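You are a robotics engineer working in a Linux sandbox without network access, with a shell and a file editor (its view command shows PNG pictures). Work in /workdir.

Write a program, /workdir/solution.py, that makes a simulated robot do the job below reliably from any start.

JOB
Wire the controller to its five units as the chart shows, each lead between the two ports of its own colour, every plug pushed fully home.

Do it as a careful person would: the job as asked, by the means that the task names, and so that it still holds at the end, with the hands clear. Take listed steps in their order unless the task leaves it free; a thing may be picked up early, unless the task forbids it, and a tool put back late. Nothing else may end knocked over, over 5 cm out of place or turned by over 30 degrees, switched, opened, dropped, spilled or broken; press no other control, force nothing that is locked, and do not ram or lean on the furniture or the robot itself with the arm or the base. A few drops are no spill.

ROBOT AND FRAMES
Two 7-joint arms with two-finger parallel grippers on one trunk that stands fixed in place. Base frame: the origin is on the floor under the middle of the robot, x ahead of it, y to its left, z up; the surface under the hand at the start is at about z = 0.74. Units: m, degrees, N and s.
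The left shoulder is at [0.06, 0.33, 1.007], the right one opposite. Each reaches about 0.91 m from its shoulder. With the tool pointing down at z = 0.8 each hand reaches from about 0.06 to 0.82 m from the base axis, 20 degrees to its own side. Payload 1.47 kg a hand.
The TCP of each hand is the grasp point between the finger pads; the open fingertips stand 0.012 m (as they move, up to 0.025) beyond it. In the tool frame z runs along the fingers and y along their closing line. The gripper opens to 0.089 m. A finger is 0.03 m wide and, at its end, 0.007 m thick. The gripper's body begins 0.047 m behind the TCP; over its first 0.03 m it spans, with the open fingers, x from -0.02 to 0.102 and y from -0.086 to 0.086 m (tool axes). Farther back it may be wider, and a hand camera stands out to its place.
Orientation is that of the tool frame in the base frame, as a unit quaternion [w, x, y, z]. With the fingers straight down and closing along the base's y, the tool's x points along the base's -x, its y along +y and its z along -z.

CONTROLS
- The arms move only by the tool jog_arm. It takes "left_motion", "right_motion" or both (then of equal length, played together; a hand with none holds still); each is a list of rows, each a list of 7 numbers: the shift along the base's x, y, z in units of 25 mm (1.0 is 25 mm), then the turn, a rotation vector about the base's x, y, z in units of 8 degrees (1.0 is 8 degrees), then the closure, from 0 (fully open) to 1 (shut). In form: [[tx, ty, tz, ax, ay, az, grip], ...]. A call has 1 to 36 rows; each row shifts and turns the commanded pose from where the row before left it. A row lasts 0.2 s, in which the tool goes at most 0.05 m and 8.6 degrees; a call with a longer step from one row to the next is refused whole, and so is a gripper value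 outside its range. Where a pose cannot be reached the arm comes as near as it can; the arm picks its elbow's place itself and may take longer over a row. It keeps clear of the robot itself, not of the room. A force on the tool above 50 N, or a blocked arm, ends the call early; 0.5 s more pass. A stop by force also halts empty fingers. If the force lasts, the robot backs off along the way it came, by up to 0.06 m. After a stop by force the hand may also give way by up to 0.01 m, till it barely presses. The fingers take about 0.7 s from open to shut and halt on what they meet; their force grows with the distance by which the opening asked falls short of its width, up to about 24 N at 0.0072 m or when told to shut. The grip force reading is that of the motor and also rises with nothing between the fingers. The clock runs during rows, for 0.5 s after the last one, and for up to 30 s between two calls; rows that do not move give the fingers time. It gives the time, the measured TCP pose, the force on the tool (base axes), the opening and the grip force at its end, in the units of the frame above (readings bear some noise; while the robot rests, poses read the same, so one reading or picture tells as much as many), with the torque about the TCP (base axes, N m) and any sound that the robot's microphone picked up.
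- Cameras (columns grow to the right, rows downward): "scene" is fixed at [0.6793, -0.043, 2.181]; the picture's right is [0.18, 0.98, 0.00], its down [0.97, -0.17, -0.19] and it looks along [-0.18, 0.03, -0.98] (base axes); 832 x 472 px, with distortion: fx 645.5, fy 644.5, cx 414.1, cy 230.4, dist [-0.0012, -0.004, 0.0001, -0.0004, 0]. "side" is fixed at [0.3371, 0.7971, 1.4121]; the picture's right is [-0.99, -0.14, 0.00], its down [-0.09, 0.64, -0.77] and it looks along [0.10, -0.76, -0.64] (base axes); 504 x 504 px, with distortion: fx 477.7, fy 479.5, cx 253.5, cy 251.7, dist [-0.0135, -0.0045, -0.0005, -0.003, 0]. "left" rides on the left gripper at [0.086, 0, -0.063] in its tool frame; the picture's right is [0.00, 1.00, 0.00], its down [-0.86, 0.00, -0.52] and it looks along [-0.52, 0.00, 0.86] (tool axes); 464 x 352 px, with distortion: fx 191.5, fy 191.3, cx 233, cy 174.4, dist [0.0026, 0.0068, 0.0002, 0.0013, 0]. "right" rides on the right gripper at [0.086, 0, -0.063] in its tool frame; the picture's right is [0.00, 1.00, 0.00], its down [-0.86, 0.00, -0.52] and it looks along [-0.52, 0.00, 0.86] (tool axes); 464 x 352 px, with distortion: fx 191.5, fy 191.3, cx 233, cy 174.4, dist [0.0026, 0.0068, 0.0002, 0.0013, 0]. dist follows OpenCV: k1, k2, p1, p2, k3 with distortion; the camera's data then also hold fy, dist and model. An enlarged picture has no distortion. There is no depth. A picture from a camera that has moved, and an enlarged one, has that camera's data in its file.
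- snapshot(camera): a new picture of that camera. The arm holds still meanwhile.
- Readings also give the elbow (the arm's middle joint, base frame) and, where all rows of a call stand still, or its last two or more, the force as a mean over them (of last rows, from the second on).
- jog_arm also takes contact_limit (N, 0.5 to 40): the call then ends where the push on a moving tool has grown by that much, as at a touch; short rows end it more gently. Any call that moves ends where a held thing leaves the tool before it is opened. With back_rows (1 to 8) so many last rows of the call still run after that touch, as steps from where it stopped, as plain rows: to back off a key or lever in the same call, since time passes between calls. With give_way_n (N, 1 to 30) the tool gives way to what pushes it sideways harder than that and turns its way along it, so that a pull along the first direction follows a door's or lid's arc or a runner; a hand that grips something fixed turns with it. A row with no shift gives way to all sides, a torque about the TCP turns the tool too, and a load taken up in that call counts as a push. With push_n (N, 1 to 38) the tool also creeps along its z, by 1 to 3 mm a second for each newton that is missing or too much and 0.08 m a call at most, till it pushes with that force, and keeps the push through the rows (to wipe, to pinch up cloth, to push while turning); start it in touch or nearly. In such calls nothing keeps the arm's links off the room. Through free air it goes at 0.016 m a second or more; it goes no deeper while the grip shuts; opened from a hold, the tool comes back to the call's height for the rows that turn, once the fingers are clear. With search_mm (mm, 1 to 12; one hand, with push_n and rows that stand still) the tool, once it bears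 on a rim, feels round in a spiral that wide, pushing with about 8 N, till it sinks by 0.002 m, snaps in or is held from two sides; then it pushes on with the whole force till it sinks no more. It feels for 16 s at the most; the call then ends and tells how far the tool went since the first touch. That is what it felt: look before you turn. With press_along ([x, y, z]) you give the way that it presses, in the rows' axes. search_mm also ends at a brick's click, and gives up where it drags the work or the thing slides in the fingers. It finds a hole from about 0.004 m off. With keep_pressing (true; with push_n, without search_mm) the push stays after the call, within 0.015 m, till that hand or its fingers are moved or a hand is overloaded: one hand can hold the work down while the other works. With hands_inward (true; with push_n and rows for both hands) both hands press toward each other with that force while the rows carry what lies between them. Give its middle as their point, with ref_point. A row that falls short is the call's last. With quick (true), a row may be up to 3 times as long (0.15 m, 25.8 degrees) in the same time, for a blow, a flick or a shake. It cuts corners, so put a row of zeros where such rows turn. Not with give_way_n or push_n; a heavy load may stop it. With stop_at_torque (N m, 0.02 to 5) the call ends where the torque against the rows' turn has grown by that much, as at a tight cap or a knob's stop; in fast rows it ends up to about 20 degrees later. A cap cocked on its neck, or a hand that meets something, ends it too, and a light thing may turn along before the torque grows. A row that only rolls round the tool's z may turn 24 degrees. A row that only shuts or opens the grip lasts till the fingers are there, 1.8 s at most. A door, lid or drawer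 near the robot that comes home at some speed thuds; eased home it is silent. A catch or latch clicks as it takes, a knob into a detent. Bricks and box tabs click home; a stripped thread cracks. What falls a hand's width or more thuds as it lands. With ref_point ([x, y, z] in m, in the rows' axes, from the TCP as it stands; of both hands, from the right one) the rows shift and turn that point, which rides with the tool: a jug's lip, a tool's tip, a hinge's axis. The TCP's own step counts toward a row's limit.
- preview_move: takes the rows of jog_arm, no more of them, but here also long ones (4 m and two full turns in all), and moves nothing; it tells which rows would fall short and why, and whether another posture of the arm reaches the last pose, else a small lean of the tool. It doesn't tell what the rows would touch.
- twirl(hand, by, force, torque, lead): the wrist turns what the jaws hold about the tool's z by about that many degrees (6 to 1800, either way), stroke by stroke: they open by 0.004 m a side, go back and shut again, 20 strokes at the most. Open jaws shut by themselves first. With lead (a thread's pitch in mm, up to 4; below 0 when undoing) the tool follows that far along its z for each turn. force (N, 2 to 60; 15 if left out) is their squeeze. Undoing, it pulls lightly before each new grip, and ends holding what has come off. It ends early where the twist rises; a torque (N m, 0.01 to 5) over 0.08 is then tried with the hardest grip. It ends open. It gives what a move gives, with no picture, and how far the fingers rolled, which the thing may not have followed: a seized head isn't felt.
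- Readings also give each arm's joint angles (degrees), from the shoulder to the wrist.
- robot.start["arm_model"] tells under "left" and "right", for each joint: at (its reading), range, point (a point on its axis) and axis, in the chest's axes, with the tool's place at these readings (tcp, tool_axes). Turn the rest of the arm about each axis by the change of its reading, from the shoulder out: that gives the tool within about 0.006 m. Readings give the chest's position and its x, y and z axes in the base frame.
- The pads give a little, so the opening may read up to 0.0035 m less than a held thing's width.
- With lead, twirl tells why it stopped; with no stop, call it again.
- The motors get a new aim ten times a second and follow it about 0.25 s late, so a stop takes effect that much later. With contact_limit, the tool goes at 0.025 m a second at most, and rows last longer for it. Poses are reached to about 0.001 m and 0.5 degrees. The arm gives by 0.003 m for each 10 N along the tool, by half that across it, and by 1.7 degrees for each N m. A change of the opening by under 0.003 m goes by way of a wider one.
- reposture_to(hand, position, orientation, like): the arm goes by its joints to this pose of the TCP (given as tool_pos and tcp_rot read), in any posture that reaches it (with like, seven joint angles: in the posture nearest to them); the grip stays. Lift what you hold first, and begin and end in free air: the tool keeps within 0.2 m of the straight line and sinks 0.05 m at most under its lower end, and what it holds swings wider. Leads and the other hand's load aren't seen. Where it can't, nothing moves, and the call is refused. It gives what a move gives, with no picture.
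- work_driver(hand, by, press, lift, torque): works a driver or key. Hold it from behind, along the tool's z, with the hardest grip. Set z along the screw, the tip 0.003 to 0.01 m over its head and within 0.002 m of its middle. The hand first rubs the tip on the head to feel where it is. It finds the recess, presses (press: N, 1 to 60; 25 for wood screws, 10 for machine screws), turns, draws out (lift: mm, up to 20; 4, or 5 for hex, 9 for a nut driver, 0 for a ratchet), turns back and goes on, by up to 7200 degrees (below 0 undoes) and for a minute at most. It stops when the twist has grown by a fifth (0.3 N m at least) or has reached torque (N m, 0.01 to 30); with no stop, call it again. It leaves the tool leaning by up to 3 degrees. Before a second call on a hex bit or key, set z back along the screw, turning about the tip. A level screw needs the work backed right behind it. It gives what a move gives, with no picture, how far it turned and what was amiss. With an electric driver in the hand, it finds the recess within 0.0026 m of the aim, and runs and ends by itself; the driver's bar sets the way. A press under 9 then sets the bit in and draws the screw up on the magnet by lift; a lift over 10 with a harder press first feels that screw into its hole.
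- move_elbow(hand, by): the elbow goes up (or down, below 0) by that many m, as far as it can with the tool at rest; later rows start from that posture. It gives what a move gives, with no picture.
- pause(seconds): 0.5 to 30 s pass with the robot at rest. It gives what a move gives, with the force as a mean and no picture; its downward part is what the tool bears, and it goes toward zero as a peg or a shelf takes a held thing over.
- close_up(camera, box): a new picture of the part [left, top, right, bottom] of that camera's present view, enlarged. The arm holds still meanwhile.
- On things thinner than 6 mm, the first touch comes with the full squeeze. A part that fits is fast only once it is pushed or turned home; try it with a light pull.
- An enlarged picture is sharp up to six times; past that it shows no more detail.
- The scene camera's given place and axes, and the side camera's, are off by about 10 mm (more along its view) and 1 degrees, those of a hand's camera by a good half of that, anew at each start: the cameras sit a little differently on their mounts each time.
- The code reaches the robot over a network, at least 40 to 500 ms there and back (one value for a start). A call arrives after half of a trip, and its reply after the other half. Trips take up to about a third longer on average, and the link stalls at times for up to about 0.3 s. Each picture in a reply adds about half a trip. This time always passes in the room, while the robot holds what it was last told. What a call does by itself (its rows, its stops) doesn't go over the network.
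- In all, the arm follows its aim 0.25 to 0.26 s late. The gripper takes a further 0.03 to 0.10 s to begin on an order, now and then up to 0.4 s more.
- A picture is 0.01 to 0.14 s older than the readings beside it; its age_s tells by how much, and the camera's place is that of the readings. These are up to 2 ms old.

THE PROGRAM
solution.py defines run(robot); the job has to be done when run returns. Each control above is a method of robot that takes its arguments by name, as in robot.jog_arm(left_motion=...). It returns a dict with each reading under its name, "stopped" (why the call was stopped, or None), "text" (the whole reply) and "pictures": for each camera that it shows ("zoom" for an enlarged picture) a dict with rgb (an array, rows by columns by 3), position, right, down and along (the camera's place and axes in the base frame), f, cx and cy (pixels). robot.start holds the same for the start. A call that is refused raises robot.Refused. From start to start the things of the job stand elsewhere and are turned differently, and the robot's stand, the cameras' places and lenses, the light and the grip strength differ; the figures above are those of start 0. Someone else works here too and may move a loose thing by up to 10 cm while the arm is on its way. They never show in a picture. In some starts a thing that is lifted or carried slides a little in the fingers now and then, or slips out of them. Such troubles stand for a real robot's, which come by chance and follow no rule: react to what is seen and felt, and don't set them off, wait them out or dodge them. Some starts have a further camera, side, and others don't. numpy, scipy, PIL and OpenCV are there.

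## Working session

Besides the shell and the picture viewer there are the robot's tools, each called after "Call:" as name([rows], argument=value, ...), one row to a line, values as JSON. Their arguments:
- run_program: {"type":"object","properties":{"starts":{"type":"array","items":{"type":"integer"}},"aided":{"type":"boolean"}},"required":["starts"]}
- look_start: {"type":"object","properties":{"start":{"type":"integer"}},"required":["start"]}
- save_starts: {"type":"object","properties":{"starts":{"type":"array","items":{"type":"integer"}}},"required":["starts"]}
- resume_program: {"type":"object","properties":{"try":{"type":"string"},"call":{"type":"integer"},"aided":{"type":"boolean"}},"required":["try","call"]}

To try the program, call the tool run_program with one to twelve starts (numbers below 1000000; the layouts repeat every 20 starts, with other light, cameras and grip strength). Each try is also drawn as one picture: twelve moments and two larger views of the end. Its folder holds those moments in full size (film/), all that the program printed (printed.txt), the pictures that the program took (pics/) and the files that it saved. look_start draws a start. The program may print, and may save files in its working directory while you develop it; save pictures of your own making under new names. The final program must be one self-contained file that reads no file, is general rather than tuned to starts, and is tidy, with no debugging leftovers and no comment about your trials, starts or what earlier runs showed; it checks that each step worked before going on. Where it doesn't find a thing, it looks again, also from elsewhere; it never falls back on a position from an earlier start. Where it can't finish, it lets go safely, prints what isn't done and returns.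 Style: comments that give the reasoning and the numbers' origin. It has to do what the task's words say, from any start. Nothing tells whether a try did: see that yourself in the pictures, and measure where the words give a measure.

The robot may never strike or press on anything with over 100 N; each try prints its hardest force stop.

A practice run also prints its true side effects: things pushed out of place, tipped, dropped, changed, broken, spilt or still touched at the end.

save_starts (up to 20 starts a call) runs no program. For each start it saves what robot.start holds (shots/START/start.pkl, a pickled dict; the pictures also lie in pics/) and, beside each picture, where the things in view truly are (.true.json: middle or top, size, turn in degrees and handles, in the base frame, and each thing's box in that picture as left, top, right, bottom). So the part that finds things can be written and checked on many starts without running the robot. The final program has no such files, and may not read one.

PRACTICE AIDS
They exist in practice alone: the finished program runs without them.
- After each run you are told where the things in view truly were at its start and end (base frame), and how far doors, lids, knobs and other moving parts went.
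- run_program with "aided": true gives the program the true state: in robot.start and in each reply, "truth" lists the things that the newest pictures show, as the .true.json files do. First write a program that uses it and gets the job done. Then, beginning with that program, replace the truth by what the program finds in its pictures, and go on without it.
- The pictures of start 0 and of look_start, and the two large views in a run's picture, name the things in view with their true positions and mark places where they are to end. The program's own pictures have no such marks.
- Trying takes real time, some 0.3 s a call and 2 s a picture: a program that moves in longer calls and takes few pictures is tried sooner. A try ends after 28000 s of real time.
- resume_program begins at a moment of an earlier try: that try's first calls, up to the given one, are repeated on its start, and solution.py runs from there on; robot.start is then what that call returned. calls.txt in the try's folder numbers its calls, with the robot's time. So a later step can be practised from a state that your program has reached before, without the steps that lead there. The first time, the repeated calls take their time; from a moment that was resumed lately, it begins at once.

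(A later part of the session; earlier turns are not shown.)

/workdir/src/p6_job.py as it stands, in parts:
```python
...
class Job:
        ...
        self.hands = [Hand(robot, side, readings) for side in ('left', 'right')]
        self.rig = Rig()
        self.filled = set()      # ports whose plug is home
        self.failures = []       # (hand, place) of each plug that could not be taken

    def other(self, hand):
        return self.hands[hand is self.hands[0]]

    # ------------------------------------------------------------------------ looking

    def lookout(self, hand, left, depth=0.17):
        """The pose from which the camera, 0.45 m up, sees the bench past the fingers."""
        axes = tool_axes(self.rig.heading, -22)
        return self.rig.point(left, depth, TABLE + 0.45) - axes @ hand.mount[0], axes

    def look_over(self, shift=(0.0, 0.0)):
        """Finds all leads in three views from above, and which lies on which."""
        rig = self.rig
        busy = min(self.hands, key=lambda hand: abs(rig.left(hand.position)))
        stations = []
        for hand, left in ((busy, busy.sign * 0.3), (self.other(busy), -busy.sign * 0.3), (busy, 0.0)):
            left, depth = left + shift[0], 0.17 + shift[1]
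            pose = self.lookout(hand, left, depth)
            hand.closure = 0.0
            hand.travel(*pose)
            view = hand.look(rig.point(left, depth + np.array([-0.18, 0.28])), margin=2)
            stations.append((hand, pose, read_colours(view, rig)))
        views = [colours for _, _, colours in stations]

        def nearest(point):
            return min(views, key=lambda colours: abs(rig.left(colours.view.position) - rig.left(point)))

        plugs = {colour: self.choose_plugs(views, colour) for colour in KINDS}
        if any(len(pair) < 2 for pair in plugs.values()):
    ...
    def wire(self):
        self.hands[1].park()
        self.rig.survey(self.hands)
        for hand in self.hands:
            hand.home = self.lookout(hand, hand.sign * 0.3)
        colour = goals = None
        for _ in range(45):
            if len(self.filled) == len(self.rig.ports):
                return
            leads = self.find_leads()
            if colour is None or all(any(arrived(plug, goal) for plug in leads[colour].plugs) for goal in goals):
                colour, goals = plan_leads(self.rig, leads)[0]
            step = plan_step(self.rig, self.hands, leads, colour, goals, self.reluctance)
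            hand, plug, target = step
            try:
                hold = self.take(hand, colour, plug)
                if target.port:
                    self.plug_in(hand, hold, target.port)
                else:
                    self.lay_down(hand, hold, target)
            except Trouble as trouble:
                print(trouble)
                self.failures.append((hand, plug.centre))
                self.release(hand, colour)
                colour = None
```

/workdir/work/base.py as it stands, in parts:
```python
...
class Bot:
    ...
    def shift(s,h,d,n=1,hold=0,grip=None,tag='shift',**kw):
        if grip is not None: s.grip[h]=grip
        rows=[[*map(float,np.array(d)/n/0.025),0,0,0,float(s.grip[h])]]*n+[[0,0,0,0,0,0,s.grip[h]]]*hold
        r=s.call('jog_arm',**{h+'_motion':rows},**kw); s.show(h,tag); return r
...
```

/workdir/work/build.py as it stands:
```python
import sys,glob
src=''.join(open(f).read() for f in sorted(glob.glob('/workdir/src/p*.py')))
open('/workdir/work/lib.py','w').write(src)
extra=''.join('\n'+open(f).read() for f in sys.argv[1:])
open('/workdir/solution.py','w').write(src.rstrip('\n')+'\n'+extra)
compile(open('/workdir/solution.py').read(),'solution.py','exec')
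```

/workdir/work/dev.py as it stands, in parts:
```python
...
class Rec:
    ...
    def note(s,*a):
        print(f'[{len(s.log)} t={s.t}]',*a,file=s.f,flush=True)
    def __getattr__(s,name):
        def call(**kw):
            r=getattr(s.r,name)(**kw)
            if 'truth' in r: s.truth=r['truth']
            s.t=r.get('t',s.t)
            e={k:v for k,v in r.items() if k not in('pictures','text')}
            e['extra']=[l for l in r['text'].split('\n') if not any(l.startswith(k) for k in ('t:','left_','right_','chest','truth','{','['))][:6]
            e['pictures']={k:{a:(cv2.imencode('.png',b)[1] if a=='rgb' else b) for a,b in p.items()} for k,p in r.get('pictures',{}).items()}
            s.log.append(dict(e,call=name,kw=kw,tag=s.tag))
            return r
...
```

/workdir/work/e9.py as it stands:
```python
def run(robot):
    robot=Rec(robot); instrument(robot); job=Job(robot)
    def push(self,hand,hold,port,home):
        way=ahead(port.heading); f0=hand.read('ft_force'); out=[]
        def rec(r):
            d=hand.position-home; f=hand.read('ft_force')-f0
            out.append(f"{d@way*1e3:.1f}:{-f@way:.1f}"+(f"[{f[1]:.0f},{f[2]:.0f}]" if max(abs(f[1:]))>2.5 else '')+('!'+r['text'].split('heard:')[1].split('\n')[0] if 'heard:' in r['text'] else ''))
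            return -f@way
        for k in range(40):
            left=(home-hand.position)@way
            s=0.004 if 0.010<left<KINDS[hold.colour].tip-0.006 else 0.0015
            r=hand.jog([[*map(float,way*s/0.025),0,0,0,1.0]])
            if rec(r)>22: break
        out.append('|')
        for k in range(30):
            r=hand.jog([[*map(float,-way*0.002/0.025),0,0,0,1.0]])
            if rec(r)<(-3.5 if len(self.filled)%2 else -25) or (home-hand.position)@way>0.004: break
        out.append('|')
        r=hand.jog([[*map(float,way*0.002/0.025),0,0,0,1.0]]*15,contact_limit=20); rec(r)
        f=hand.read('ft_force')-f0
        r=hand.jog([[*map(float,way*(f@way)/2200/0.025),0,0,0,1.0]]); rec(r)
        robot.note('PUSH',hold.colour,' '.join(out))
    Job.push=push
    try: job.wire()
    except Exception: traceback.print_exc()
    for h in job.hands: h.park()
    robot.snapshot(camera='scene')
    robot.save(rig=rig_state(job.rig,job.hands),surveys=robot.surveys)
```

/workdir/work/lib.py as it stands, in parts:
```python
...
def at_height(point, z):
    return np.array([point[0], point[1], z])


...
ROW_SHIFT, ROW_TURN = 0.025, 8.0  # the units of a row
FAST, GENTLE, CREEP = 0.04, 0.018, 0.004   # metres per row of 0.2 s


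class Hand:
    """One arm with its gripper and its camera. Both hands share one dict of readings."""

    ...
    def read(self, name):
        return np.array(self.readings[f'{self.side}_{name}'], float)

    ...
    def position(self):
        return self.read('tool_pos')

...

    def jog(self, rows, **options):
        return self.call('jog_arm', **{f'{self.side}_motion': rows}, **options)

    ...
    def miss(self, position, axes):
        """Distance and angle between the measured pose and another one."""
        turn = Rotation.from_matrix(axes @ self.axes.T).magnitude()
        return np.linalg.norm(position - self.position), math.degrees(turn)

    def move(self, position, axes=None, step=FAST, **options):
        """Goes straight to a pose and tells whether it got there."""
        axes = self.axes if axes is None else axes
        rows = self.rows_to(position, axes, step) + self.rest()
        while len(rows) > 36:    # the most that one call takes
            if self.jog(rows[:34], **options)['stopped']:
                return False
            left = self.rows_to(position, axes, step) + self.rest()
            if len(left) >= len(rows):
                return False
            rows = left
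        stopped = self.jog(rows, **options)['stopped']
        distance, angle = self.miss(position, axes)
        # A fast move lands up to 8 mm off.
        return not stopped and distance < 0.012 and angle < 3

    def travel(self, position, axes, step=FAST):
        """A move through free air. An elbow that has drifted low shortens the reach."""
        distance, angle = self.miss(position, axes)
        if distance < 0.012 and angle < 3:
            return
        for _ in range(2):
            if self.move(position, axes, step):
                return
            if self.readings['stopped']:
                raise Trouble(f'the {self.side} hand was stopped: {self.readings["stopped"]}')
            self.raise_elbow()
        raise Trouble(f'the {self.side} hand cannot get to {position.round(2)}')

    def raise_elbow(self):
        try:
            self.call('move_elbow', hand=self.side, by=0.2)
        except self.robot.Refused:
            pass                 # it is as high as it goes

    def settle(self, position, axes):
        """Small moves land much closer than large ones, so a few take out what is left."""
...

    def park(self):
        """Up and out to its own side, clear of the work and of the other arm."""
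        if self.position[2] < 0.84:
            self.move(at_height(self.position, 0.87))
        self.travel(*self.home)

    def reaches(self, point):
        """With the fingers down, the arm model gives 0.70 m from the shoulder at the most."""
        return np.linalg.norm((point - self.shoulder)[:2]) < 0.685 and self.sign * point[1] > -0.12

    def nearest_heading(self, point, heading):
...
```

```bash
cd /workdir && python3 - <<'E'
import re
p='src/p2_hand.py'; s=open(p).read()
s=s.replace("""FAST, GENTLE, CREEP = 0.04, 0.018, 0.004   # metres per row of 0.2 s
""","""FAST, GENTLE, CREEP = 0.04, 0.018, 0.004   # metres per row of 0.2 s
# Joint angles with the elbow up and out. The arm model shows that from here the first joint
# can follow the hand across the middle, which it cannot with the second joint below zero.
POSTURE = [-70, 32, 90, 90, -22, 112, -155]
""")
s=s.replace("""            self.move(at_height(self.position, 0.87))
        self.travel(*self.home)
""","""            self.move(at_height(self.position, 0.87))
        self.move(*self.home)
        if not 15 < self.read('joint angles')[1] < 60 or self.miss(*self.home)[0] > 0.012:
            orientation = np.roll(Rotation.from_matrix(self.home[1]).as_quat(), 1)
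            self.attempt('reposture_to', position=self.home[0].tolist(),
                         orientation=orientation.tolist(), like=POSTURE)
""")
s=s.replace("""            self.raise_elbow()
""","""            self.attempt('move_elbow', by=0.2)
""")
s=s.replace("""    def raise_elbow(self):
        try:
            self.call('move_elbow', hand=self.side, by=0.2)
        except self.robot.Refused:
            pass                 # it is as high as it goes

""","")
s=s.replace("""    def jog(self, rows, **options):""","""    def attempt(self, control, **arguments):
        \"\"\"For a change of posture, which helps where it is possible and harms nothing if not.\"\"\"
        try:
            self.call(control, hand=self.side, **arguments)
        except self.robot.Refused:
            pass

    def jog(self, rows, **options):""")
s=s.replace("""        axes = self.axes if axes is None else axes
        rows = self.rows_to""","""        axes = self.axes if axes is None else axes
        rows = self.rows_to""")
s=s.replace("""        self.move(*self.home)
        if not 15""","""        if self.miss(*self.home)[0] > 0.012:
            self.move(*self.home)
        if not 15""")
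open(p,'w').write(s)
p='src/p6_job.py'; s=open(p).read()
s=s.replace("""        busy = min(self.hands, key=lambda hand: abs(rig.left(hand.position)))
        stations = []
        for hand, left in ((busy, busy.sign * 0.3), (self.other(busy), -busy.sign * 0.3), (busy, 0.0)):
            left, depth = left + shift[0], 0.17 + shift[1]
            pose = self.lookout(hand, left, depth)
            hand.closure = 0.0
            hand.travel(*pose)
""","""        self.park()
        near, far = sorted(self.hands, key=lambda hand: -hand.sign * rig.origin[1])
        stations = []
        for hand, left in ((far, far.sign * 0.3), (near, near.sign * 0.3), (near, 0.0)):
            left, depth = left + shift[0], 0.17 + shift[1]
            pose = self.lookout(hand, left, depth)
            if hand.miss(*pose)[0] > 0.012:
                hand.move(*pose)
            pose = hand.position, hand.axes
""")
s=s.replace("""    # ------------------------------------------------------------------------ looking
""","""    def park(self):
        for hand in sorted(self.hands, key=lambda hand: hand.position[2]):
            hand.park()

    # ------------------------------------------------------------------------ looking
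""")
s=s.replace("""        self.hands[1].park()
        self.rig.survey""","""        self.park()
        self.rig.survey""")
open(p,'w').write(s)
p='src/p2_hand.py'; s=open(p).read()
s=s.replace("""        if self.miss(*self.home)[0] > 0.012:
            self.move(*self.home)
""","""        self.closure = 0.0       # open, the fingers hide least of the view
        if self.miss(*self.home)[0] > 0.012:
            self.move(*self.home)
""")
open(p,'w').write(s)
E
sed -i 's/except Exception: traceback.print_exc()/except Exception: traceback.print_exc(file=robot.f); robot.f.flush(); print("EXC")/' work/e9.py
python3 - <<'E'
p='/workdir/work/dev.py'; s=open(p).read()
s=s.replace("            r=getattr(s.r,name)(**kw)\n","            try: r=getattr(s.r,name)(**kw)\n            except s.r.Refused as x:\n                s.note('REFUSED',name,str(x)[:200]); raise\n")
open(p,'w').write(s)
E
python3 work/build.py work/dev.py work/e9.py && sed -n '/def park/,/def reaches/p' src/p2_hand.py
```

```text
    def park(self):
        """Up and out to its own side, clear of the work and of the other arm."""
        if self.position[2] < 0.84:
            self.move(at_height(self.position, 0.87))
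        self.closure = 0.0       # open, the fingers hide least of the view
        if self.miss(*self.home)[0] > 0.012:
            self.move(*self.home)
        if not 15 < self.read('joint angles')[1] < 60 or self.miss(*self.home)[0] > 0.012:
            orientation = np.roll(Rotation.from_matrix(self.home[1]).as_quat(), 1)
            self.attempt('reposture_to', position=self.home[0].tolist(),
                         orientation=orientation.tolist(), like=POSTURE)

    def reaches(self, point):
```

Call:
run_program(starts=[0,2,18,19], aided=true)

```text
start 0: the program ran to its end; ended at 1573 s after 947 calls; force stops 0; side effects: none; picture: runs/012_start0/film.png
truly, at the start (base frame, m): red lead middle [0.358, 0.167, 0.743]; red plug middle [0.502, 0.189, 0.748], turned -102.0 degrees; red plug middle [0.48, 0.087, 0.748], turned -102.0 degrees; blue lead middle [0.313, -0.017, 0.742]; blue plug middle [0.451, -0.002, 0.746], turned -106.0 degrees; blue plug middle [0.423, -0.102, 0.746], turned -106.0 degrees; yellow lead middle [0.477, 0.443, 0.743]; yellow plug middle [0.611, 0.407, 0.747], turned -127.0 degrees; yellow plug middle [0.548, 0.324, 0.747], turned -127.0 degrees; green lead middle [0.382, -0.38, 0.743]; green plug middle [0.482, -0.286, 0.746], turned -69.0 degrees; green plug middle [0.519, -0.383, 0.746], turned -69.0 degrees; grey lead middle [0.427, 0.038, 0.748]; grey plug middle [0.564, 0.033, 0.746], turned -117.0 degrees; grey plug middle [0.517, -0.059, 0.746], turned -117.0 degrees
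truly, at the end (base frame, m): red lead middle [0.482, 0.2, 0.759]; red plug middle [0.606, 0.315, 0.782], turned -90.0 degrees; red plug middle [0.606, 0.086, 0.782], turned -90.0 degrees; blue lead middle [0.475, 0.121, 0.76]; blue plug middle [0.598, 0.205, 0.782], turned -90.0 degrees; blue plug middle [0.598, 0.038, 0.782], turned -90.0 degrees; yellow lead middle [0.48, -0.117, 0.759]; yellow plug middle [0.598, -0.01, 0.782], turned -90.0 degrees; yellow plug middle [0.598, -0.225, 0.782], turned -90.0 degrees; green lead middle [0.485, -0.184, 0.76]; green plug middle [0.596, -0.058, 0.782], turned -90.0 degrees; green plug middle [0.596, -0.31, 0.782], turned -90.0 degrees; grey lead middle [0.494, -0.252, 0.764]; grey plug middle [0.596, -0.106, 0.782], turned -90.0 degrees; grey plug middle [0.596, -0.395, 0.781], turned -90.0 degrees

start 2: the program ran to its end; ended at 1285 s after 906 calls; force stops 0; side effects: none; picture: runs/012_start2/film.png
truly, at the start (base frame, m): red lead middle [0.419, 0.175, 0.743]; red plug middle [0.558, 0.222, 0.748], turned -92.0 degrees; red plug middle [0.554, 0.118, 0.748], turned -92.0 degrees; blue lead middle [0.377, -0.118, 0.743]; blue plug middle [0.517, -0.113, 0.746], turned -110.0 degrees; blue plug middle [0.481, -0.21, 0.746], turned -110.0 degrees; yellow lead middle [0.28, 0.261, 0.74]; yellow plug middle [0.418, 0.268, 0.747], turned -109.0 degrees; yellow plug middle [0.383, 0.169, 0.747], turned -109.0 degrees; green lead middle [0.4, -0.345, 0.743]; green plug middle [0.536, -0.334, 0.746], turned -108.0 degrees; green plug middle [0.504, -0.433, 0.746], turned -108.0 degrees; grey lead middle [0.365, -0.002, 0.743]; grey plug middle [0.492, 0.045, 0.746], turned -92.0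 degrees; grey plug middle [0.489, -0.059, 0.746], turned -92.0 degrees
truly, at the end (base frame, m): red lead middle [0.482, 0.2, 0.759]; red plug middle [0.606, 0.315, 0.782], turned -90.0 degrees; red plug middle [0.606, 0.086, 0.782], turned -90.0 degrees; blue lead middle [0.475, 0.12, 0.76]; blue plug middle [0.598, 0.205, 0.782], turned -89.0 degrees; blue plug middle [0.598, 0.038, 0.782], turned -90.0 degrees; yellow lead middle [0.48, -0.118, 0.76]; yellow plug middle [0.598, -0.01, 0.782], turned -90.0 degrees; yellow plug middle [0.598, -0.225, 0.782], turned -90.0 degrees; green lead middle [0.486, -0.184, 0.759]; green plug middle [0.596, -0.058, 0.782], turned -90.0 degrees; green plug middle [0.596, -0.31, 0.782], turned -90.0 degrees; grey lead middle [0.493, -0.25, 0.763]; grey plug middle [0.596, -0.106, 0.782], turned -90.0 degrees; grey plug middle [0.596, -0.395, 0.782], turned -90.0 degrees

start 18: the program ran to its end; ended at 1401 s after 947 calls; force stops 0; side effects: none; picture: runs/012_start18/film.png
truly, at the start (base frame, m): red lead middle [0.328, 0.204, 0.743]; red plug middle [0.465, 0.256, 0.748], turned -90.0 degrees; red plug middle [0.465, 0.152, 0.748], turned -90.0 degrees; blue lead middle [0.273, -0.053, 0.743]; blue plug middle [0.393, 0.017, 0.746], turned -82.0 degrees; blue plug middle [0.408, -0.086, 0.746], turned -82.0 degrees; yellow lead middle [0.377, 0.41, 0.743]; yellow plug middle [0.512, 0.441, 0.747], turned -99.0 degrees; yellow plug middle [0.496, 0.338, 0.747], turned -99.0 degrees; green lead middle [0.36, -0.296, 0.743]; green plug middle [0.488, -0.248, 0.746], turned -92.0 degrees; green plug middle [0.484, -0.352, 0.746], turned -92.0 degrees; grey lead middle [0.358,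 -0.112, 0.743]; grey plug middle [0.468, -0.031, 0.746], turned -76.0 degrees; grey plug middle [0.493, -0.132, 0.746], turned -76.0 degrees
truly, at the end (base frame, m): red lead middle [0.432, 0.251, 0.759]; red plug middle [0.556, 0.365, 0.782], turned -90.0 degrees; red plug middle [0.556, 0.136, 0.782], turned -90.0 degrees; blue lead middle [0.425, 0.17, 0.76]; blue plug middle [0.548, 0.255, 0.782], turned -90.0 degrees; blue plug middle [0.548, 0.088, 0.782], turned -90.0 degrees; yellow lead middle [0.43, -0.067, 0.759]; yellow plug middle [0.548, 0.04, 0.782], turned -90.0 degrees; yellow plug middle [0.548, -0.175, 0.782], turned -90.0 degrees; green lead middle [0.435, -0.134, 0.76]; green plug middle [0.546, -0.008, 0.782], turned -90.0 degrees; green plug middle [0.546, -0.26, 0.782], turned -90.0 degrees; grey lead middle [0.443, -0.2, 0.762]; grey plug middle [0.546, -0.056, 0.782], turned -90.0 degrees; grey plug middle [0.546, -0.345, 0.781], turned -90.0 degrees
the grip on the grey plug is 18.4 mm wide
the grip on the grey plug is 18.5 mm wide
the grip on the grey plug is 18.5 mm wide
the grip on the grey plug is 18.5 mm wide
the grip on the grey plug is 18.4 mm wide

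start 19: the program ran to its end; ended at 1096 s after 893 calls; force stops 0; side effects: none; picture: runs/012_start19/film.png
truly, at the start (base frame, m): red lead middle [0.319, 0.153, 0.743]; red plug middle [0.464, 0.14, 0.748], turned -116.0 degrees; red plug middle [0.419, 0.047, 0.748], turned -116.0 degrees; blue lead middle [0.324, -0.123, 0.743]; blue plug middle [0.444, -0.052, 0.746], turned -81.0 degrees; blue plug middle [0.459, -0.155, 0.746], turned -81.0 degrees; yellow lead middle [0.411, 0.386, 0.743]; yellow plug middle [0.538, 0.441, 0.747], turned -89.0 degrees; yellow plug middle [0.541, 0.337, 0.747], turned -89.0 degrees; green lead middle [0.309, -0.316, 0.742]; green plug middle [0.404, -0.217, 0.746], turned -66.0 degrees; green plug middle [0.446, -0.313, 0.746], turned -66.0 degrees; grey lead middle [0.44, 0.092, 0.749]; grey plug middle [0.559, 0.142, 0.746], turned -86.0 degrees; grey plug middle [0.566, 0.039, 0.746], turned -86.0 degrees; wiring chart middle [0.872, 0.11, 0.873], turned -91.0 degrees
truly, at the end (base frame, m): red lead middle [0.482, 0.251, 0.759]; red plug middle [0.606, 0.365, 0.782], turned -90.0 degrees; red plug middle [0.606, 0.136, 0.782], turned -90.0 degrees; blue lead middle [0.475, 0.17, 0.76]; blue plug middle [0.598, 0.255, 0.782], turned -90.0 degrees; blue plug middle [0.598, 0.088, 0.782], turned -90.0 degrees; yellow lead middle [0.483, -0.048, 0.762]; yellow plug middle [0.598, 0.04, 0.782], turned -91.0 degrees; yellow plug middle [0.597, -0.174, 0.783], turned -92.0 degrees; green lead middle [0.486, -0.133, 0.759]; green plug middle [0.596, -0.008, 0.782], turned -90.0 degrees; green plug middle [0.596, -0.26, 0.782], turned -90.0 degrees; grey lead middle [0.494, -0.196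, 0.764]; grey plug middle [0.596, -0.056, 0.782], turned -90.0 degrees; grey plug middle [0.596, -0.344, 0.782], turned -90.0 degrees
```

```bash
cd /workdir; cp -r src work/src_012; grep -v SEEN runs/012_start0/dev.txt | cut -c1-420
```

```text
[60 t=101.5] PLAN [('yellow', '(0.454,0.100,0)'), ('grey', '(-0.146,0.270,0)'), ('red', 'wire'), ('blue', 'wire'), ('yellow', 'wire'), ('green', 'wire'), ('grey', 'wire')]
[60 t=101.5] STEP yellow ('left', '(0.418,0.007,-36)', '(0.454,0.100,0)')
[84 t=154.0] STEP yellow ('left', '(0.334,0.071,-20)', '(0.350,0.100,0)')
[110 t=204.9] PLAN [('grey', '(-0.146,0.270,0)'), ('red', 'wire'), ('blue', 'wire'), ('yellow', 'wire'), ('green', 'wire'), ('grey', 'wire')]
[110 t=204.9] STEP grey ('right', '(-0.050,0.099,-27)', '(-0.220,0.130,-21)')
[136 t=255.7] STEP grey ('right', '(0.043,0.049,7)', '(-0.146,0.270,1)')
[158 t=303.2] STEP grey ('right', '(-0.217,0.144,5)', '(-0.250,0.270,0)')
[182 t=349.2] PLAN [('red', 'wire'), ('blue', 'wire'), ('yellow', 'wire'), ('green', 'wire'), ('grey', 'wire')]
[182 t=349.2] STEP red ('left', '(0.200,0.123,-13)', '(0.325,0.018,-0P)')
[236 t=430.4] PUSH red -35.4:-1.3 -33.8:0.1 -32.8:-1.2 -31.6:-0.5 -30.1:0.4 -29.0:-0.9 -27.1:0.4 -25.0:0.8[-4,0] -23.7:0.5[-3,-0] -19.8:0.2[-3,0] -15.2:2.8[-4,0] -12.6:4.3 -11.1:9.5[-2,3] -7.6:9.1 -5.4:8.4[-2,4] -4.4:7.9[-2,3] -3.3:8.5[-2,3] -1.0:8.8! snap -0.4:11.5[-1,4] -0.3:17.0[0,6] 0.0:20.8[-0,8] 0.6:23.4[0,7] | 0.6:15.4[-2,3] 0.5:10.3[-3,2] 0.4:3.1[-3,-2] 0.2:-0.5[-3,-2] 0.1:-7.0[-4,-6] 0.0:-10.0[-5,-7] -2.9:-1
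[243 t=441.4] STEP red ('left', '(0.104,0.141,-41)', '(0.096,0.018,0P)')
[293 t=519.3] PUSH red -34.3:-0.6 -33.4:0.9 -31.4:1.0 -30.2:-0.4 -28.0:0.9 -26.9:1.8 -26.2:1.7 -24.1:0.9 -22.5:0.3 -19.9:2.1 -16.2:3.6 -12.8:5.4 -10.7:11.9[2,6] -7.0:9.4 -5.4:8.6 -3.3:9.7 -1.9:9.7[2,3]! snap -0.9:9.3[0,3] -0.5:13.5[2,5] -0.4:16.8[2,5] -0.3:19.1[5,7] 0.1:21.7[7,8] 0.8:24.0[6,8] | 0.8:20.8[4,7] 0.7:16.7[2,6] 0.7:11.7[2,4] 0.6:6.1 0.3:2.6 0.2:-3.7[-4,-5] | 0.5:0.4 0.2:-1.4[-3,-5]
[300 t=530.6] PLAN [('blue', 'wire'), ('yellow', 'wire'), ('green', 'wire'), ('grey', 'wire')]
[300 t=530.6] STEP blue ('left', '(0.009,0.167,-15)', '(0.167,0.090,22)')
[326 t=583.5] STEP blue ('right', '(-0.088,0.190,-45)', '(0.048,0.018,0P)')
[379 t=662.9] PUSH blue -17.5:-0.5 -16.8:0.2 -15.3:0.7 -14.4:-0.4 -13.9:2.6 -12.2:2.9[-3,1] -11.1:4.4[-4,1] -9.3:3.5[-3,2] -8.4:3.1[-3,0] -7.8:5.8[-4,1] -6.8:9.5[-5,3] -6.1:10.0[-7,5] -5.7:12.8[-7,4] -3.6:10.4[-6,2] -1.7:9.7[-4,2]! snap -1.5:11.4[-5,4] -1.4:15.9[-6,4] -1.3:16.4[-7,4] -1.2:21.0[-8,7] -0.9:23.8[-10,9] | -0.9:21.7[-10,7] -1.0:15.4[-6,6] -1.1:12.5[-6,4] -1.2:7.6[-4,1] -1.4:4.7[-3,0] -1.5:-1.8[-1,-3] -1.6
[387 t=674.9] STEP blue ('left', '(0.167,0.090,19)', '(0.215,0.018,-0P)')
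[437 t=751.5] PUSH blue -18.5:-1.0 -17.2:-0.9 -15.4:0.2 -14.1:-0.0 -13.2:0.3 -11.4:-0.1 -10.8:2.6 -9.2:2.3 -8.5:3.4 -6.5:3.1 -5.7:4.5[-3,-1] -4.8:4.8 -4.0:8.2 -3.1:9.9[-1,3] -3.0:9.9 1.1:10.0[-1,3]! snap 1.5:13.3[0,3] 1.6:16.4[1,5] 1.7:18.7[1,6] 1.7:21.3[2,8] 2.7:24.3[1,9] | 2.9:19.8[1,6] 2.8:10.6 2.8:8.6 2.9:2.0[-2,-4] 2.8:-3.7[-4,-6] | 3.1:1.0[-3,-2] 2.9:-1.0[-2,-5]
[444 t=762.5] PLAN [('yellow', 'wire'), ('green', 'wire'), ('grey', 'wire')]
[444 t=762.5] STEP yellow ('left', '(0.348,0.103,1)', '(0.167,0.080,-23)')
[471 t=811.7] STEP yellow ('left', '(0.448,0.095,39)', '(0.255,0.090,0)')
[500 t=862.9] STEP yellow ('left', '(0.166,0.086,-9)', '(0.005,0.130,-17)')
[526 t=915.4] STEP yellow ('left', '(0.249,0.091,18)', '(0.167,0.080,4)')
[553 t=963.6] STEP yellow ('right', '(0.005,0.130,-32)', '(-0.083,0.130,-18)')
[580 t=1011.1] STEP yellow ('left', '(0.166,0.082,8)', '(-0.000,0.018,0P)')
[633 t=1094.6] PUSH yellow -17.0:-0.2 -15.0:0.6 -14.0:0.4 -12.0:0.9 -11.1:0.2 -10.6:2.3 -9.8:3.3 -8.2:4.9 -5.9:4.6 -5.5:5.6[0,4] -4.9:7.0[1,4] -4.4:8.5[3,6] -4.3:9.6[2,4] -3.5:13.2[4,4] -1.0:9.5[2,4]! snap 0.3:11.4[3,4] 0.3:10.6[2,3] 0.4:17.3[5,7] 1.2:21.2[6,7] 1.7:22.5[8,9] | 1.5:20.0[6,8] 1.4:11.6[2,4] 1.4:9.1[1,3] 1.2:5.1 1.1:0.0[-3,-2] 1.1:-2.7[-3,-4] 0.4:-8.3[-6,-6] -0.1:-10.2[-6,-7] -0.9:-11.4[-7,-6] -2.8:-11.9
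[641 t=1106.1] STEP yellow ('right', '(-0.081,0.130,-33)', '(-0.215,0.018,-0P)')
[692 t=1183.0] PUSH yellow -17.4:-0.8 -15.0:-0.0 -13.4:-1.2 -11.3:-1.7 -10.4:-0.6 -9.1:2.1 -7.4:2.6[-1,3] -6.3:2.0 -5.6:4.5[-2,5] -4.7:6.9[-2,5] -4.5:7.6[-2,5] -3.9:10.0[-2,6] -3.4:11.9[-2,7] -1.1:8.9[-2,6]! snap 0.3:10.3[-2,7] 0.4:12.2[-4,8] 0.5:14.9[-3,8] 0.7:18.3[-4,8] 1.1:18.8[-4,9] 2.1:22.0[-5,9] 2.8:23.7[-6,8] | 2.7:20.0[-4,8] 2.7:17.6[-4,6] 2.6:12.3[-2,4] 2.4:9.4[-2,3] 2.0:4.1 1.9:-2.3 1.7:-6.7[0,-7] | 2.2:0.4
[699 t=1194.3] PLAN [('green', 'wire'), ('grey', 'wire')]
[699 t=1194.3] STEP green ('right', '(-0.276,0.134,22)', '(-0.120,0.110,17)')
[726 t=1246.5] STEP green ('right', '(-0.368,0.094,-20)', '(-0.300,0.018,-0P)')
[775 t=1314.6] PUSH green -14.5:0.5 -12.9:0.4 -11.9:0.2 -11.0:-0.3 -9.1:0.9 -8.4:2.4 -6.8:3.5 -6.7:5.3 -5.8:7.2[0,3] -4.7:9.5[-2,4] -4.2:13.3[-2,4] -1.1:9.2[-1,4]! snap 0.3:10.0[-1,4] 0.4:14.8[-2,5] 0.5:17.2[-1,6] 0.6:19.4[-2,8] 1.0:22.8[-2,9] | 0.9:17.1[-1,7] 0.8:11.8[-1,4] 0.7:9.3[-0,4] 0.7:3.9 0.5:-2.1 0.4:-6.5[2,-5] -1.4:-8.6[3,-6] -2.9:-8.9[1,-4] -8.7:0.6! pop | 0.9:1.9! snap 0.7:-1.2
[785 t=1334.3] STEP green ('right', '(-0.121,0.111,19)', '(-0.048,0.018,0P)')
[833 t=1401.6] PUSH green -14.1:0.5 -12.7:-0.4 -10.8:0.1 -9.5:0.1 -8.5:1.0[-3,2] -7.9:1.4[-4,2] -6.5:3.2[-3,3] -6.1:5.5[-4,4] -5.3:7.0[-4,5] -4.3:8.7[-5,5] -3.6:11.0[-5,6] 0.3:8.8[-6,3]! snap 0.3:7.9[-6,4] 0.7:11.4[-6,4] 0.7:12.9[-6,6] 0.8:15.9[-9,7] 1.0:19.8[-8,7] 1.8:23.5[-10,9] | 1.7:18.5[-9,6] 1.6:16.6[-9,6] 1.4:11.4[-7,6] 1.4:7.2[-6,4] 1.2:2.1 1.1:-0.9[-3,-0] 0.9:-7.8[-1,-4] | 1.4:1.3 1.2:-1.1
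[840 t=1412.4] PLAN [('grey', 'wire')]
[840 t=1412.4] STEP grey ('right', '(-0.135,0.262,12)', '(-0.096,0.018,0P)')
[887 t=1481.3] PUSH grey -13.8:-0.7 -12.7:-1.0 -11.3:-0.6 -9.4:-0.4 -8.2:0.7 -7.5:1.8 -6.8:3.6 -5.6:6.1 -4.7:9.2[-2,3] -4.2:9.3[-3,5] -1.5:9.1[-2,3]! snap -0.7:9.5[-2,3] 0.1:11.2[-3,5] 0.2:11.9[-4,5] 0.2:15.2[-4,8] 0.3:17.3[-5,8] 0.8:22.7[-5,9] | 0.7:16.8[-4,7] 0.6:14.1[-4,6] 0.6:10.2[-4,2] 0.4:5.6 0.2:-0.6 0.0:-6.0[1,-3] -0.6:-9.6[1,-4] -2.4:-9.9[1,-3] -8.6:-0.2! pop | 0.4:0.3! snap 0.3:2.7[-3,1]
[896 t=1492.4] STEP grey ('right', '(-0.269,0.254,-80)', '(-0.385,0.018,-0P)')
[943 t=1565.7] PUSH grey -13.6:-1.0 -12.5:-1.0 -11.3:-1.0 -10.2:0.7 -8.9:1.3 -8.4:3.9 -7.8:5.7[2,4] -6.9:6.2[2,4] -6.2:9.2[2,5] -5.8:10.6[2,6] -3.3:8.0[3,4] -2.1:8.3[1,4]! snap -1.3:11.4[2,6] -1.2:15.8[2,8] -1.1:18.6[3,9] -0.3:20.7[2,9] 0.4:22.5[2,8] | 0.3:15.6[2,5] 0.3:13.0[1,4] 0.1:9.1 -0.1:1.5 -0.1:-0.7[0,-4] -0.2:-3.4[1,-7] -0.5:-7.2[-0,-10] | -0.0:1.6 -0.1:-0.9[0,-3]
```

View /workdir/runs/012_start19/film.png

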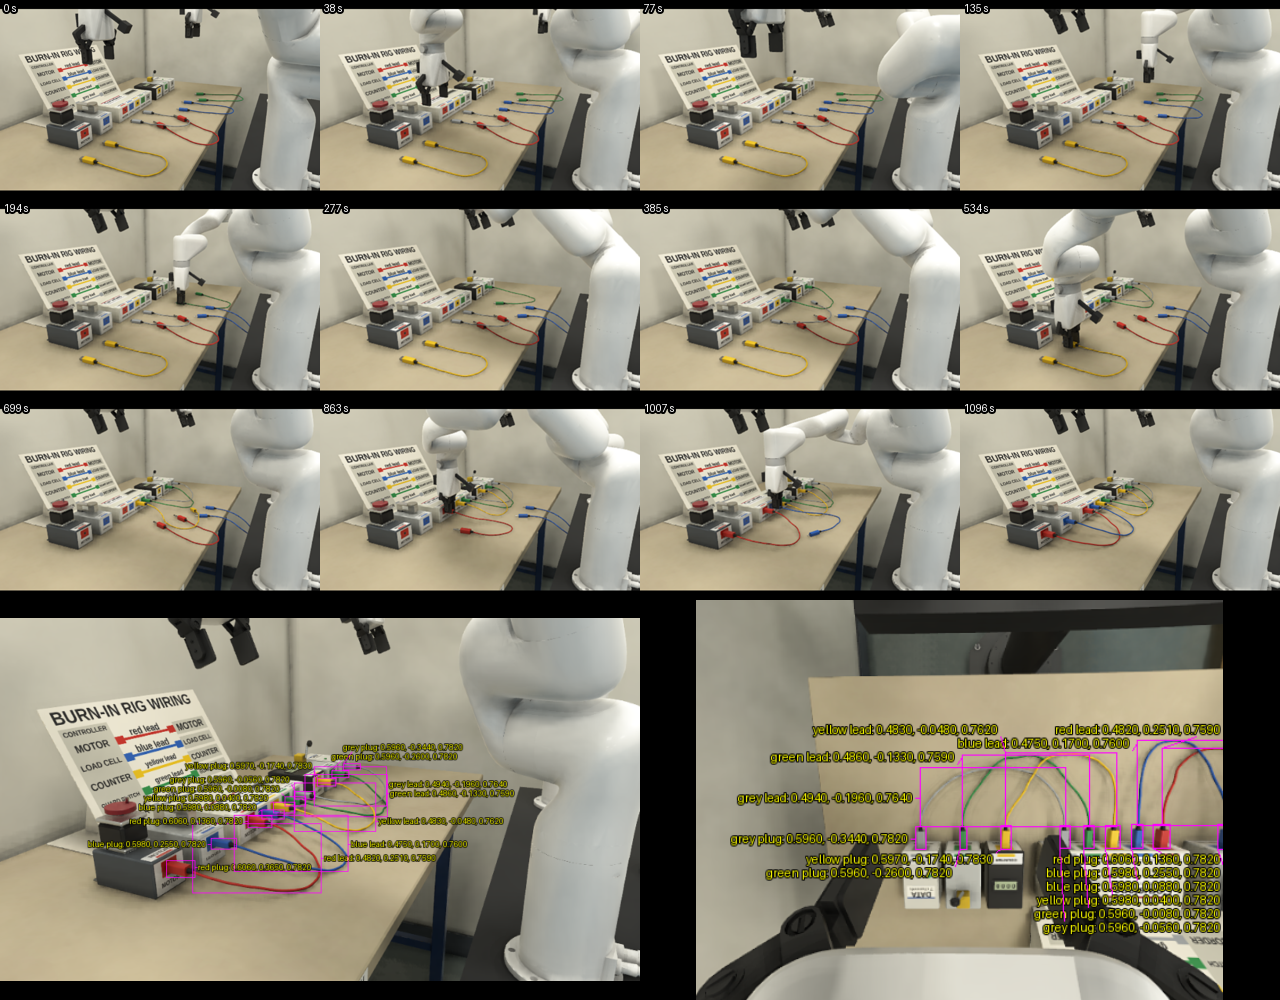

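```bash
cd /workdir && cat > work/summ.py <<'E'
import sys,re
for run in sys.argv[1:]:
    print('==',run)
    for l in open(f'/workdir/runs/{run}/dev.txt'):
        l=l.rstrip()
        if ' SEEN ' in l and 'None' not in l: continue
        if ' PUSH ' in l:
            head,rest=l.split(' PUSH '); col,rest=rest.split(' ',1)
            ev=re.findall(r'(\S+)! (\w+)',rest)
            parts=rest.split('|')
            print(head,'PUSH',col,ev,'end',parts[0].split()[-1],'last',parts[-1].split()[-1]); continue
        print(re.sub(r"[' ]",'',l.split('] ',1)[1]).replace('STEP','  ').replace('0.','.').join([l.split(' ')[0]+' ','']) if l.startswith('[') else l)
E
python3 work/summ.py 012_start2 012_start18 012_start19 | cut -c1-200
```

```text
== 012_start2
[63 PLAN[(grey,(.094,.100,0)),(blue,(-.116,.270,0)),(green,wire),(grey,wire),(yellow,wire),(red,wire),(blue,wire)]
[63   grey(left,(.054,.124,-0),(.094,.100,0))
[85   grey(right,(-.050,.127,-3),(-.010,.100,0))
[110 PLAN[(blue,(-.116,.270,0)),(green,wire),(grey,wire),(yellow,wire),(red,wire),(blue,wire)]
[110   blue(right,(-.103,.101,-21),(-.116,.270,1))
[135   blue(right,(-.201,.142,2),(-.220,.270,-0))
[160 PLAN[(green,wire),(grey,wire),(yellow,wire),(red,wire),(blue,wire)]
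[160   green(right,(-.325,.080,-18),(-.220,.130,9))
[185   green(right,(-.424,.112,-19),(-.300,.018,0P))
[233 t=372.4] PUSH green [('-0.6:8.0[2,4]', 'snap'), ('-9.4:-1.3[3,-3]', 'pop'), ('0.3:0.7', 'snap')] end 0.7:23.6[2,9] last 0.1:2.7
[241   green(right,(-.223,.132,17),(-.048,.018,0P))
[287 t=445.4] PUSH green [('-0.7:8.6[-4,4]', 'snap')] end 1.1:23.2[-9,9] last 0.6:-1.2
[295 PLAN[(grey,wire),(yellow,wire),(red,wire),(blue,wire)]
[295   grey(right,(-.012,.101,1),(-.170,.100,-19))
[320   grey(right,(.091,.099,32),(-.096,.018,0P))
[367 t=561.5] PUSH grey [('-2.1:11.2[-3,6]', 'snap'), ('-9.6:0.1[-0,3]', 'pop'), ('-0.7:1.4[0,3]', 'snap')] end -0.7:22.0[-6,11] last -0.9:3.9[-1,4]
[377   grey(right,(-.172,.101,-15),(-.385,.018,0P))
[420 t=632.9] PUSH grey [('-3.0:9.8', 'snap')] end -1.1:26.0[-1,10] last -1.8:0.2[1,-4]
[428 PLAN[(yellow,wire),(red,wire),(blue,wire)]
[428   yellow(left,(.179,.235,-20),(-.020,.180,-25))
[453   yellow(left,(.269,.196,32),(.055,.130,0))
[477   yellow(right,(-.018,.182,-23),(-.215,.018,0P))
[530 t=797.0] PUSH yellow [('0.1:9.3[-0,4]', 'snap')] end 0.6:23.5[-2,11] last 0.2:1.0
[541   yellow(left,(.049,.120,54),(-.000,.018,0P))
[587 t=868.2] PUSH yellow [('-0.4:12.3[3,2]', 'snap')] end -0.1:24.4[8,7] last -0.6:-0.3
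[594 PLAN[(red,wire),(blue,wire)]
[594   red(left,(.231,.068,-2),(.325,.018,0P))
[650 t=944.6] PUSH red [('-1.4:9.0[4,6]', 'snap')] end -0.2:24.3[6,10] last -0.2:4.2[7,5]
[657   red(left,(.131,.071,-17),(.096,.018,0P))
[711 t=1018.5] PUSH red [('-1.3:9.5[4,2]', 'snap')] end 0.4:25.1[9,6] last -0.2:1.3[3,-3]
[718 PLAN[(blue,wire)]
[718   blue(right,(-.127,.262,3),(.030,.140,22))
[743   blue(right,(-.224,.265,-51),(-.045,.240,0))
[767   blue(left,(.026,.151,-5),(.167,.090,19))
[793   blue(right,(-.061,.226,-53),(.048,.018,0P))
[848 t=1212.7] PUSH blue [('0.3:8.8[-4,3]', 'snap'), ('-9.7:-0.6', 'pop'), ('0.7:0.2', 'snap')] end 1.1:25.8[-9,9] last 0.5:0.4
[856   blue(left,(.168,.093,16),(.215,.018,-0P))
[902 t=1279.2] PUSH blue [('-0.7:9.3[3,4]', 'snap')] end 0.9:23.1[6,10] last 0.3:1.8
== 012_start18
[61 PLAN[(yellow,(.454,.100,0)),(red,wire),(blue,wire),(grey,(-.146,.270,0)),(yellow,wire),(green,wire),(grey,wire)]
[61   yellow(left,(.401,.056,-9),(.454,.100,1))
[82   yellow(left,(.298,.072,-8),(.350,.100,0))
[103 PLAN[(red,wire),(blue,wire),(grey,(-.146,.270,0)),(yellow,wire),(green,wire),(grey,wire)]
[103   red(left,(.216,.112,-1),(.325,.018,-0P))
[159 t=244.5] PUSH red [('0.0:8.9[0,4]', 'snap')] end 1.2:24.9[-1,10] last 0.7:-2.1[-1,-3]
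[167   red(left,(.119,.108,-29),(.096,.018,0P))
[214 t=317.5] PUSH red [('-0.5:9.4[-1,3]', 'snap')] end 0.8:24.0[4,10] last 0.2:1.3
[222 PLAN[(blue,wire),(grey,(-.146,.270,0)),(yellow,wire),(green,wire),(grey,wire)]
[222   blue(left,(-.024,.175,8),(.130,.230,19))
[247   blue(left,(-.120,.159,-11),(.048,.018,0P))
[300 t=438.4] PUSH blue [('0.2:8.4', 'snap')] end 0.9:25.0[6,9] last 0.5:0.6
[307   blue(left,(.140,.226,66),(.215,.018,-0P))
[354 t=509.4] PUSH blue [('-1.0:10.1[-2,3]', 'snap')] end 0.7:23.6[1,9] last 0.1:-2.0[-3,-5]
[361 PLAN[(grey,(-.146,.270,0)),(yellow,wire),(green,wire),(grey,wire)]
[361   grey(right,(-.172,.072,16),(-.250,.270,-16))
[383   grey(right,(-.071,.097,13),(-.146,.270,-0))
[408 PLAN[(yellow,wire),(green,wire),(grey,wire)]
[408   yellow(left,(.349,.100,1),(.167,.080,-23))
[431   yellow(left,(.449,.096,40),(.242,.130,0))
[457   yellow(left,(.165,.087,-5),(-.058,.130,-25))
[483   yellow(left,(.236,.128,27),(.017,.160,0))
[506   yellow(right,(-.055,.134,-7),(-.215,.018,-0P))
[561 t=852.0] PUSH yellow [('0.2:9.5[-3,4]', 'snap')] end 1.6:27.5[-7,10] last 1.3:-1.5[-2,-3]
[569   yellow(left,(.025,.146,54),(-.000,.018,0P))
[618 t=925.9] PUSH yellow [('-0.6:9.0', 'snap')] end 0.9:25.4[6,8] last 0.5:1.9
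[625 PLAN[(green,wire),(grey,wire)]
[625   green(right,(-.288,.078,-1),(-.133,.110,18))
[649   green(right,(-.389,.080,-21),(-.300,.018,-0P))
[701 t=1040.0] PUSH green [('2.1:9.6[-2,4]', 'snap'), ('-7.6:-0.1', 'pop'), ('2.7:1.6', 'snap')] end 3.2:25.3[-4,11] last 2.4:-0.0
[710   green(right,(-.133,.111,22),(-.048,.018,0P))
[759 t=1114.1] PUSH green [('0.2:10.4[-3,3]', 'snap')] end 1.3:23.0[-8,9] last 0.7:0.9
[767 PLAN[(grey,wire)]
[767   grey(right,(-.165,.276,-22),(-.096,.018,0P))
[776 TROUBLEintakethegriponthegreyplugis18.4mmwide
[783 PLAN[(grey,wire)]
[783   grey(right,(-.165,.276,-23),(-.096,.018,0P))
[795 TROUBLEintakethegriponthegreyplugis18.5mmwide
[802 PLAN[(grey,wire)]
[802   grey(right,(-.165,.276,-23),(-.096,.018,0P))
[813 TROUBLEintakethegriponthegreyplugis18.5mmwide
[820 PLAN[(grey,wire)]
[820   grey(right,(-.165,.276,-23),(-.096,.018,0P))
[832 TROUBLEintakethegriponthegreyplugis18.5mmwide
[839 PLAN[(grey,wire)]
[839   grey(right,(-.166,.277,-24),(-.096,.018,0P))
[847 TROUBLEintakethegriponthegreyplugis18.4mmwide
[854 PLAN[(grey,wire)]
[854   grey(right,(-.166,.277,-24),(-.096,.018,0P))
[892 t=1326.1] PUSH grey [('5.5:4.5', 'snap')] end -6.2:22.5[-3,6] last 5.4:-2.0
[902   grey(right,(-.256,.266,-82),(-.385,.018,-0P))
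[943 t=1395.5] PUSH grey [('-2.1:8.2[-3,2]', 'snap')] end -1.1:23.1[-2,10] last -1.7:-0.8[-3,-1]
== 012_start19
[64 PLAN[(blue,(-.056,.270,0)),(green,wire),(grey,wire),(yellow,wire),(red,wire),(blue,wire)]
[64   blue(right,(-.093,.175,8),(-.056,.270,5))
[89   blue(right,(-.195,.159,5),(-.160,.270,0))
[120 PLAN[(green,wire),(grey,wire),(yellow,wire),(red,wire),(blue,wire)]
[120   green(right,(-.258,.212,25),(-.170,.130,6))
[148   green(right,(-.351,.167,-16),(-.300,.018,-0P))
[195 t=262.4] PUSH green [('-0.6:9.9[-2,5]', 'snap'), ('-9.7:-0.1', 'pop'), ('0.4:1.7', 'snap')] end 0.9:24.2[-4,11] last 0.3:0.2
[206   green(right,(-.168,.128,25),(-.048,.018,0P))
[255 t=329.2] PUSH green [('0.7:9.2[-5,2]', 'snap')] end 1.4:22.7[-9,7] last 0.9:0.3
[266 PLAN[(grey,wire),(yellow,wire),(red,wire),(blue,wire)]
[266   grey(right,(-.002,.050,4),(-.170,.100,-21))
[294   grey(left,(.103,.056,3),(-.096,.018,0P))
[346 t=439.9] PUSH grey [('-0.1:9.9[3,4]', 'snap'), ('-9.7:-0.2', 'pop'), ('0.1:2.6', 'snap')] end 0.7:23.8[11,8] last -0.2:-0.5
[357   grey(right,(-.168,.101,-30),(-.385,.018,0P))
[404 t=507.6] PUSH grey [('-0.6:11.4[-1,8]', 'snap')] end -0.1:23.3[-1,14] last -0.6:1.6[-1,4]
[411 PLAN[(yellow,wire),(red,wire),(blue,wire)]
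[411   yellow(left,(.296,.077,1),(.130,.080,-20))
[435   yellow(left,(.395,.077,30),(.205,.130,0))
[461   yellow(left,(.131,.083,-13),(-.083,.210,-25))
[490   yellow(left,(.198,.119,27),(.000,.018,0P))
[543 t=693.8] PUSH yellow [('0.6:9.2', 'snap')] end 0.9:22.3[6,7] last 0.5:-1.7[-3,-1]
[552   yellow(right,(-.098,.217,-51),(-.215,.018,0P))
[599 t=760.9] PUSH yellow [('1.4:22.1[-3,10]', 'snap')] end snap last 1.4:1.7
[609 PLAN[(red,wire),(blue,wire)]
[609   red(left,(.105,.161,-25),(.167,.130,11))
[635   red(left,(-.035,.201,-37),(.096,.018,0P))
[690 t=868.5] PUSH red [('-0.3:11.7[2,3]', 'snap')] end 0.3:23.0[4,7] last -0.2:0.1[-3,-1]
[697   red(left,(.169,.131,5),(.325,.018,-0P))
[745 t=928.2] PUSH red [('-0.3:8.6', 'snap')] end 0.2:23.5[-1,10] last -0.1:-0.9
[752 PLAN[(blue,wire)]
[752   blue(left,(-.054,.273,20),(.130,.230,24))
[773   blue(right,(-.157,.271,-39),(.048,.018,0P))
[829 t=1027.2] PUSH blue [('-1.3:7.7[-4,3]', 'snap')] end 0.4:24.3[-12,6] last 0.1:1.4[-4,1]
[838   blue(left,(.144,.227,65),(.215,.018,0P))
[889 t=1091.0] PUSH blue [('0.0:8.4[-1,3]', 'snap')] end 1.7:26.6[1,10] last 1.0:-1.1[-4,-2]
```

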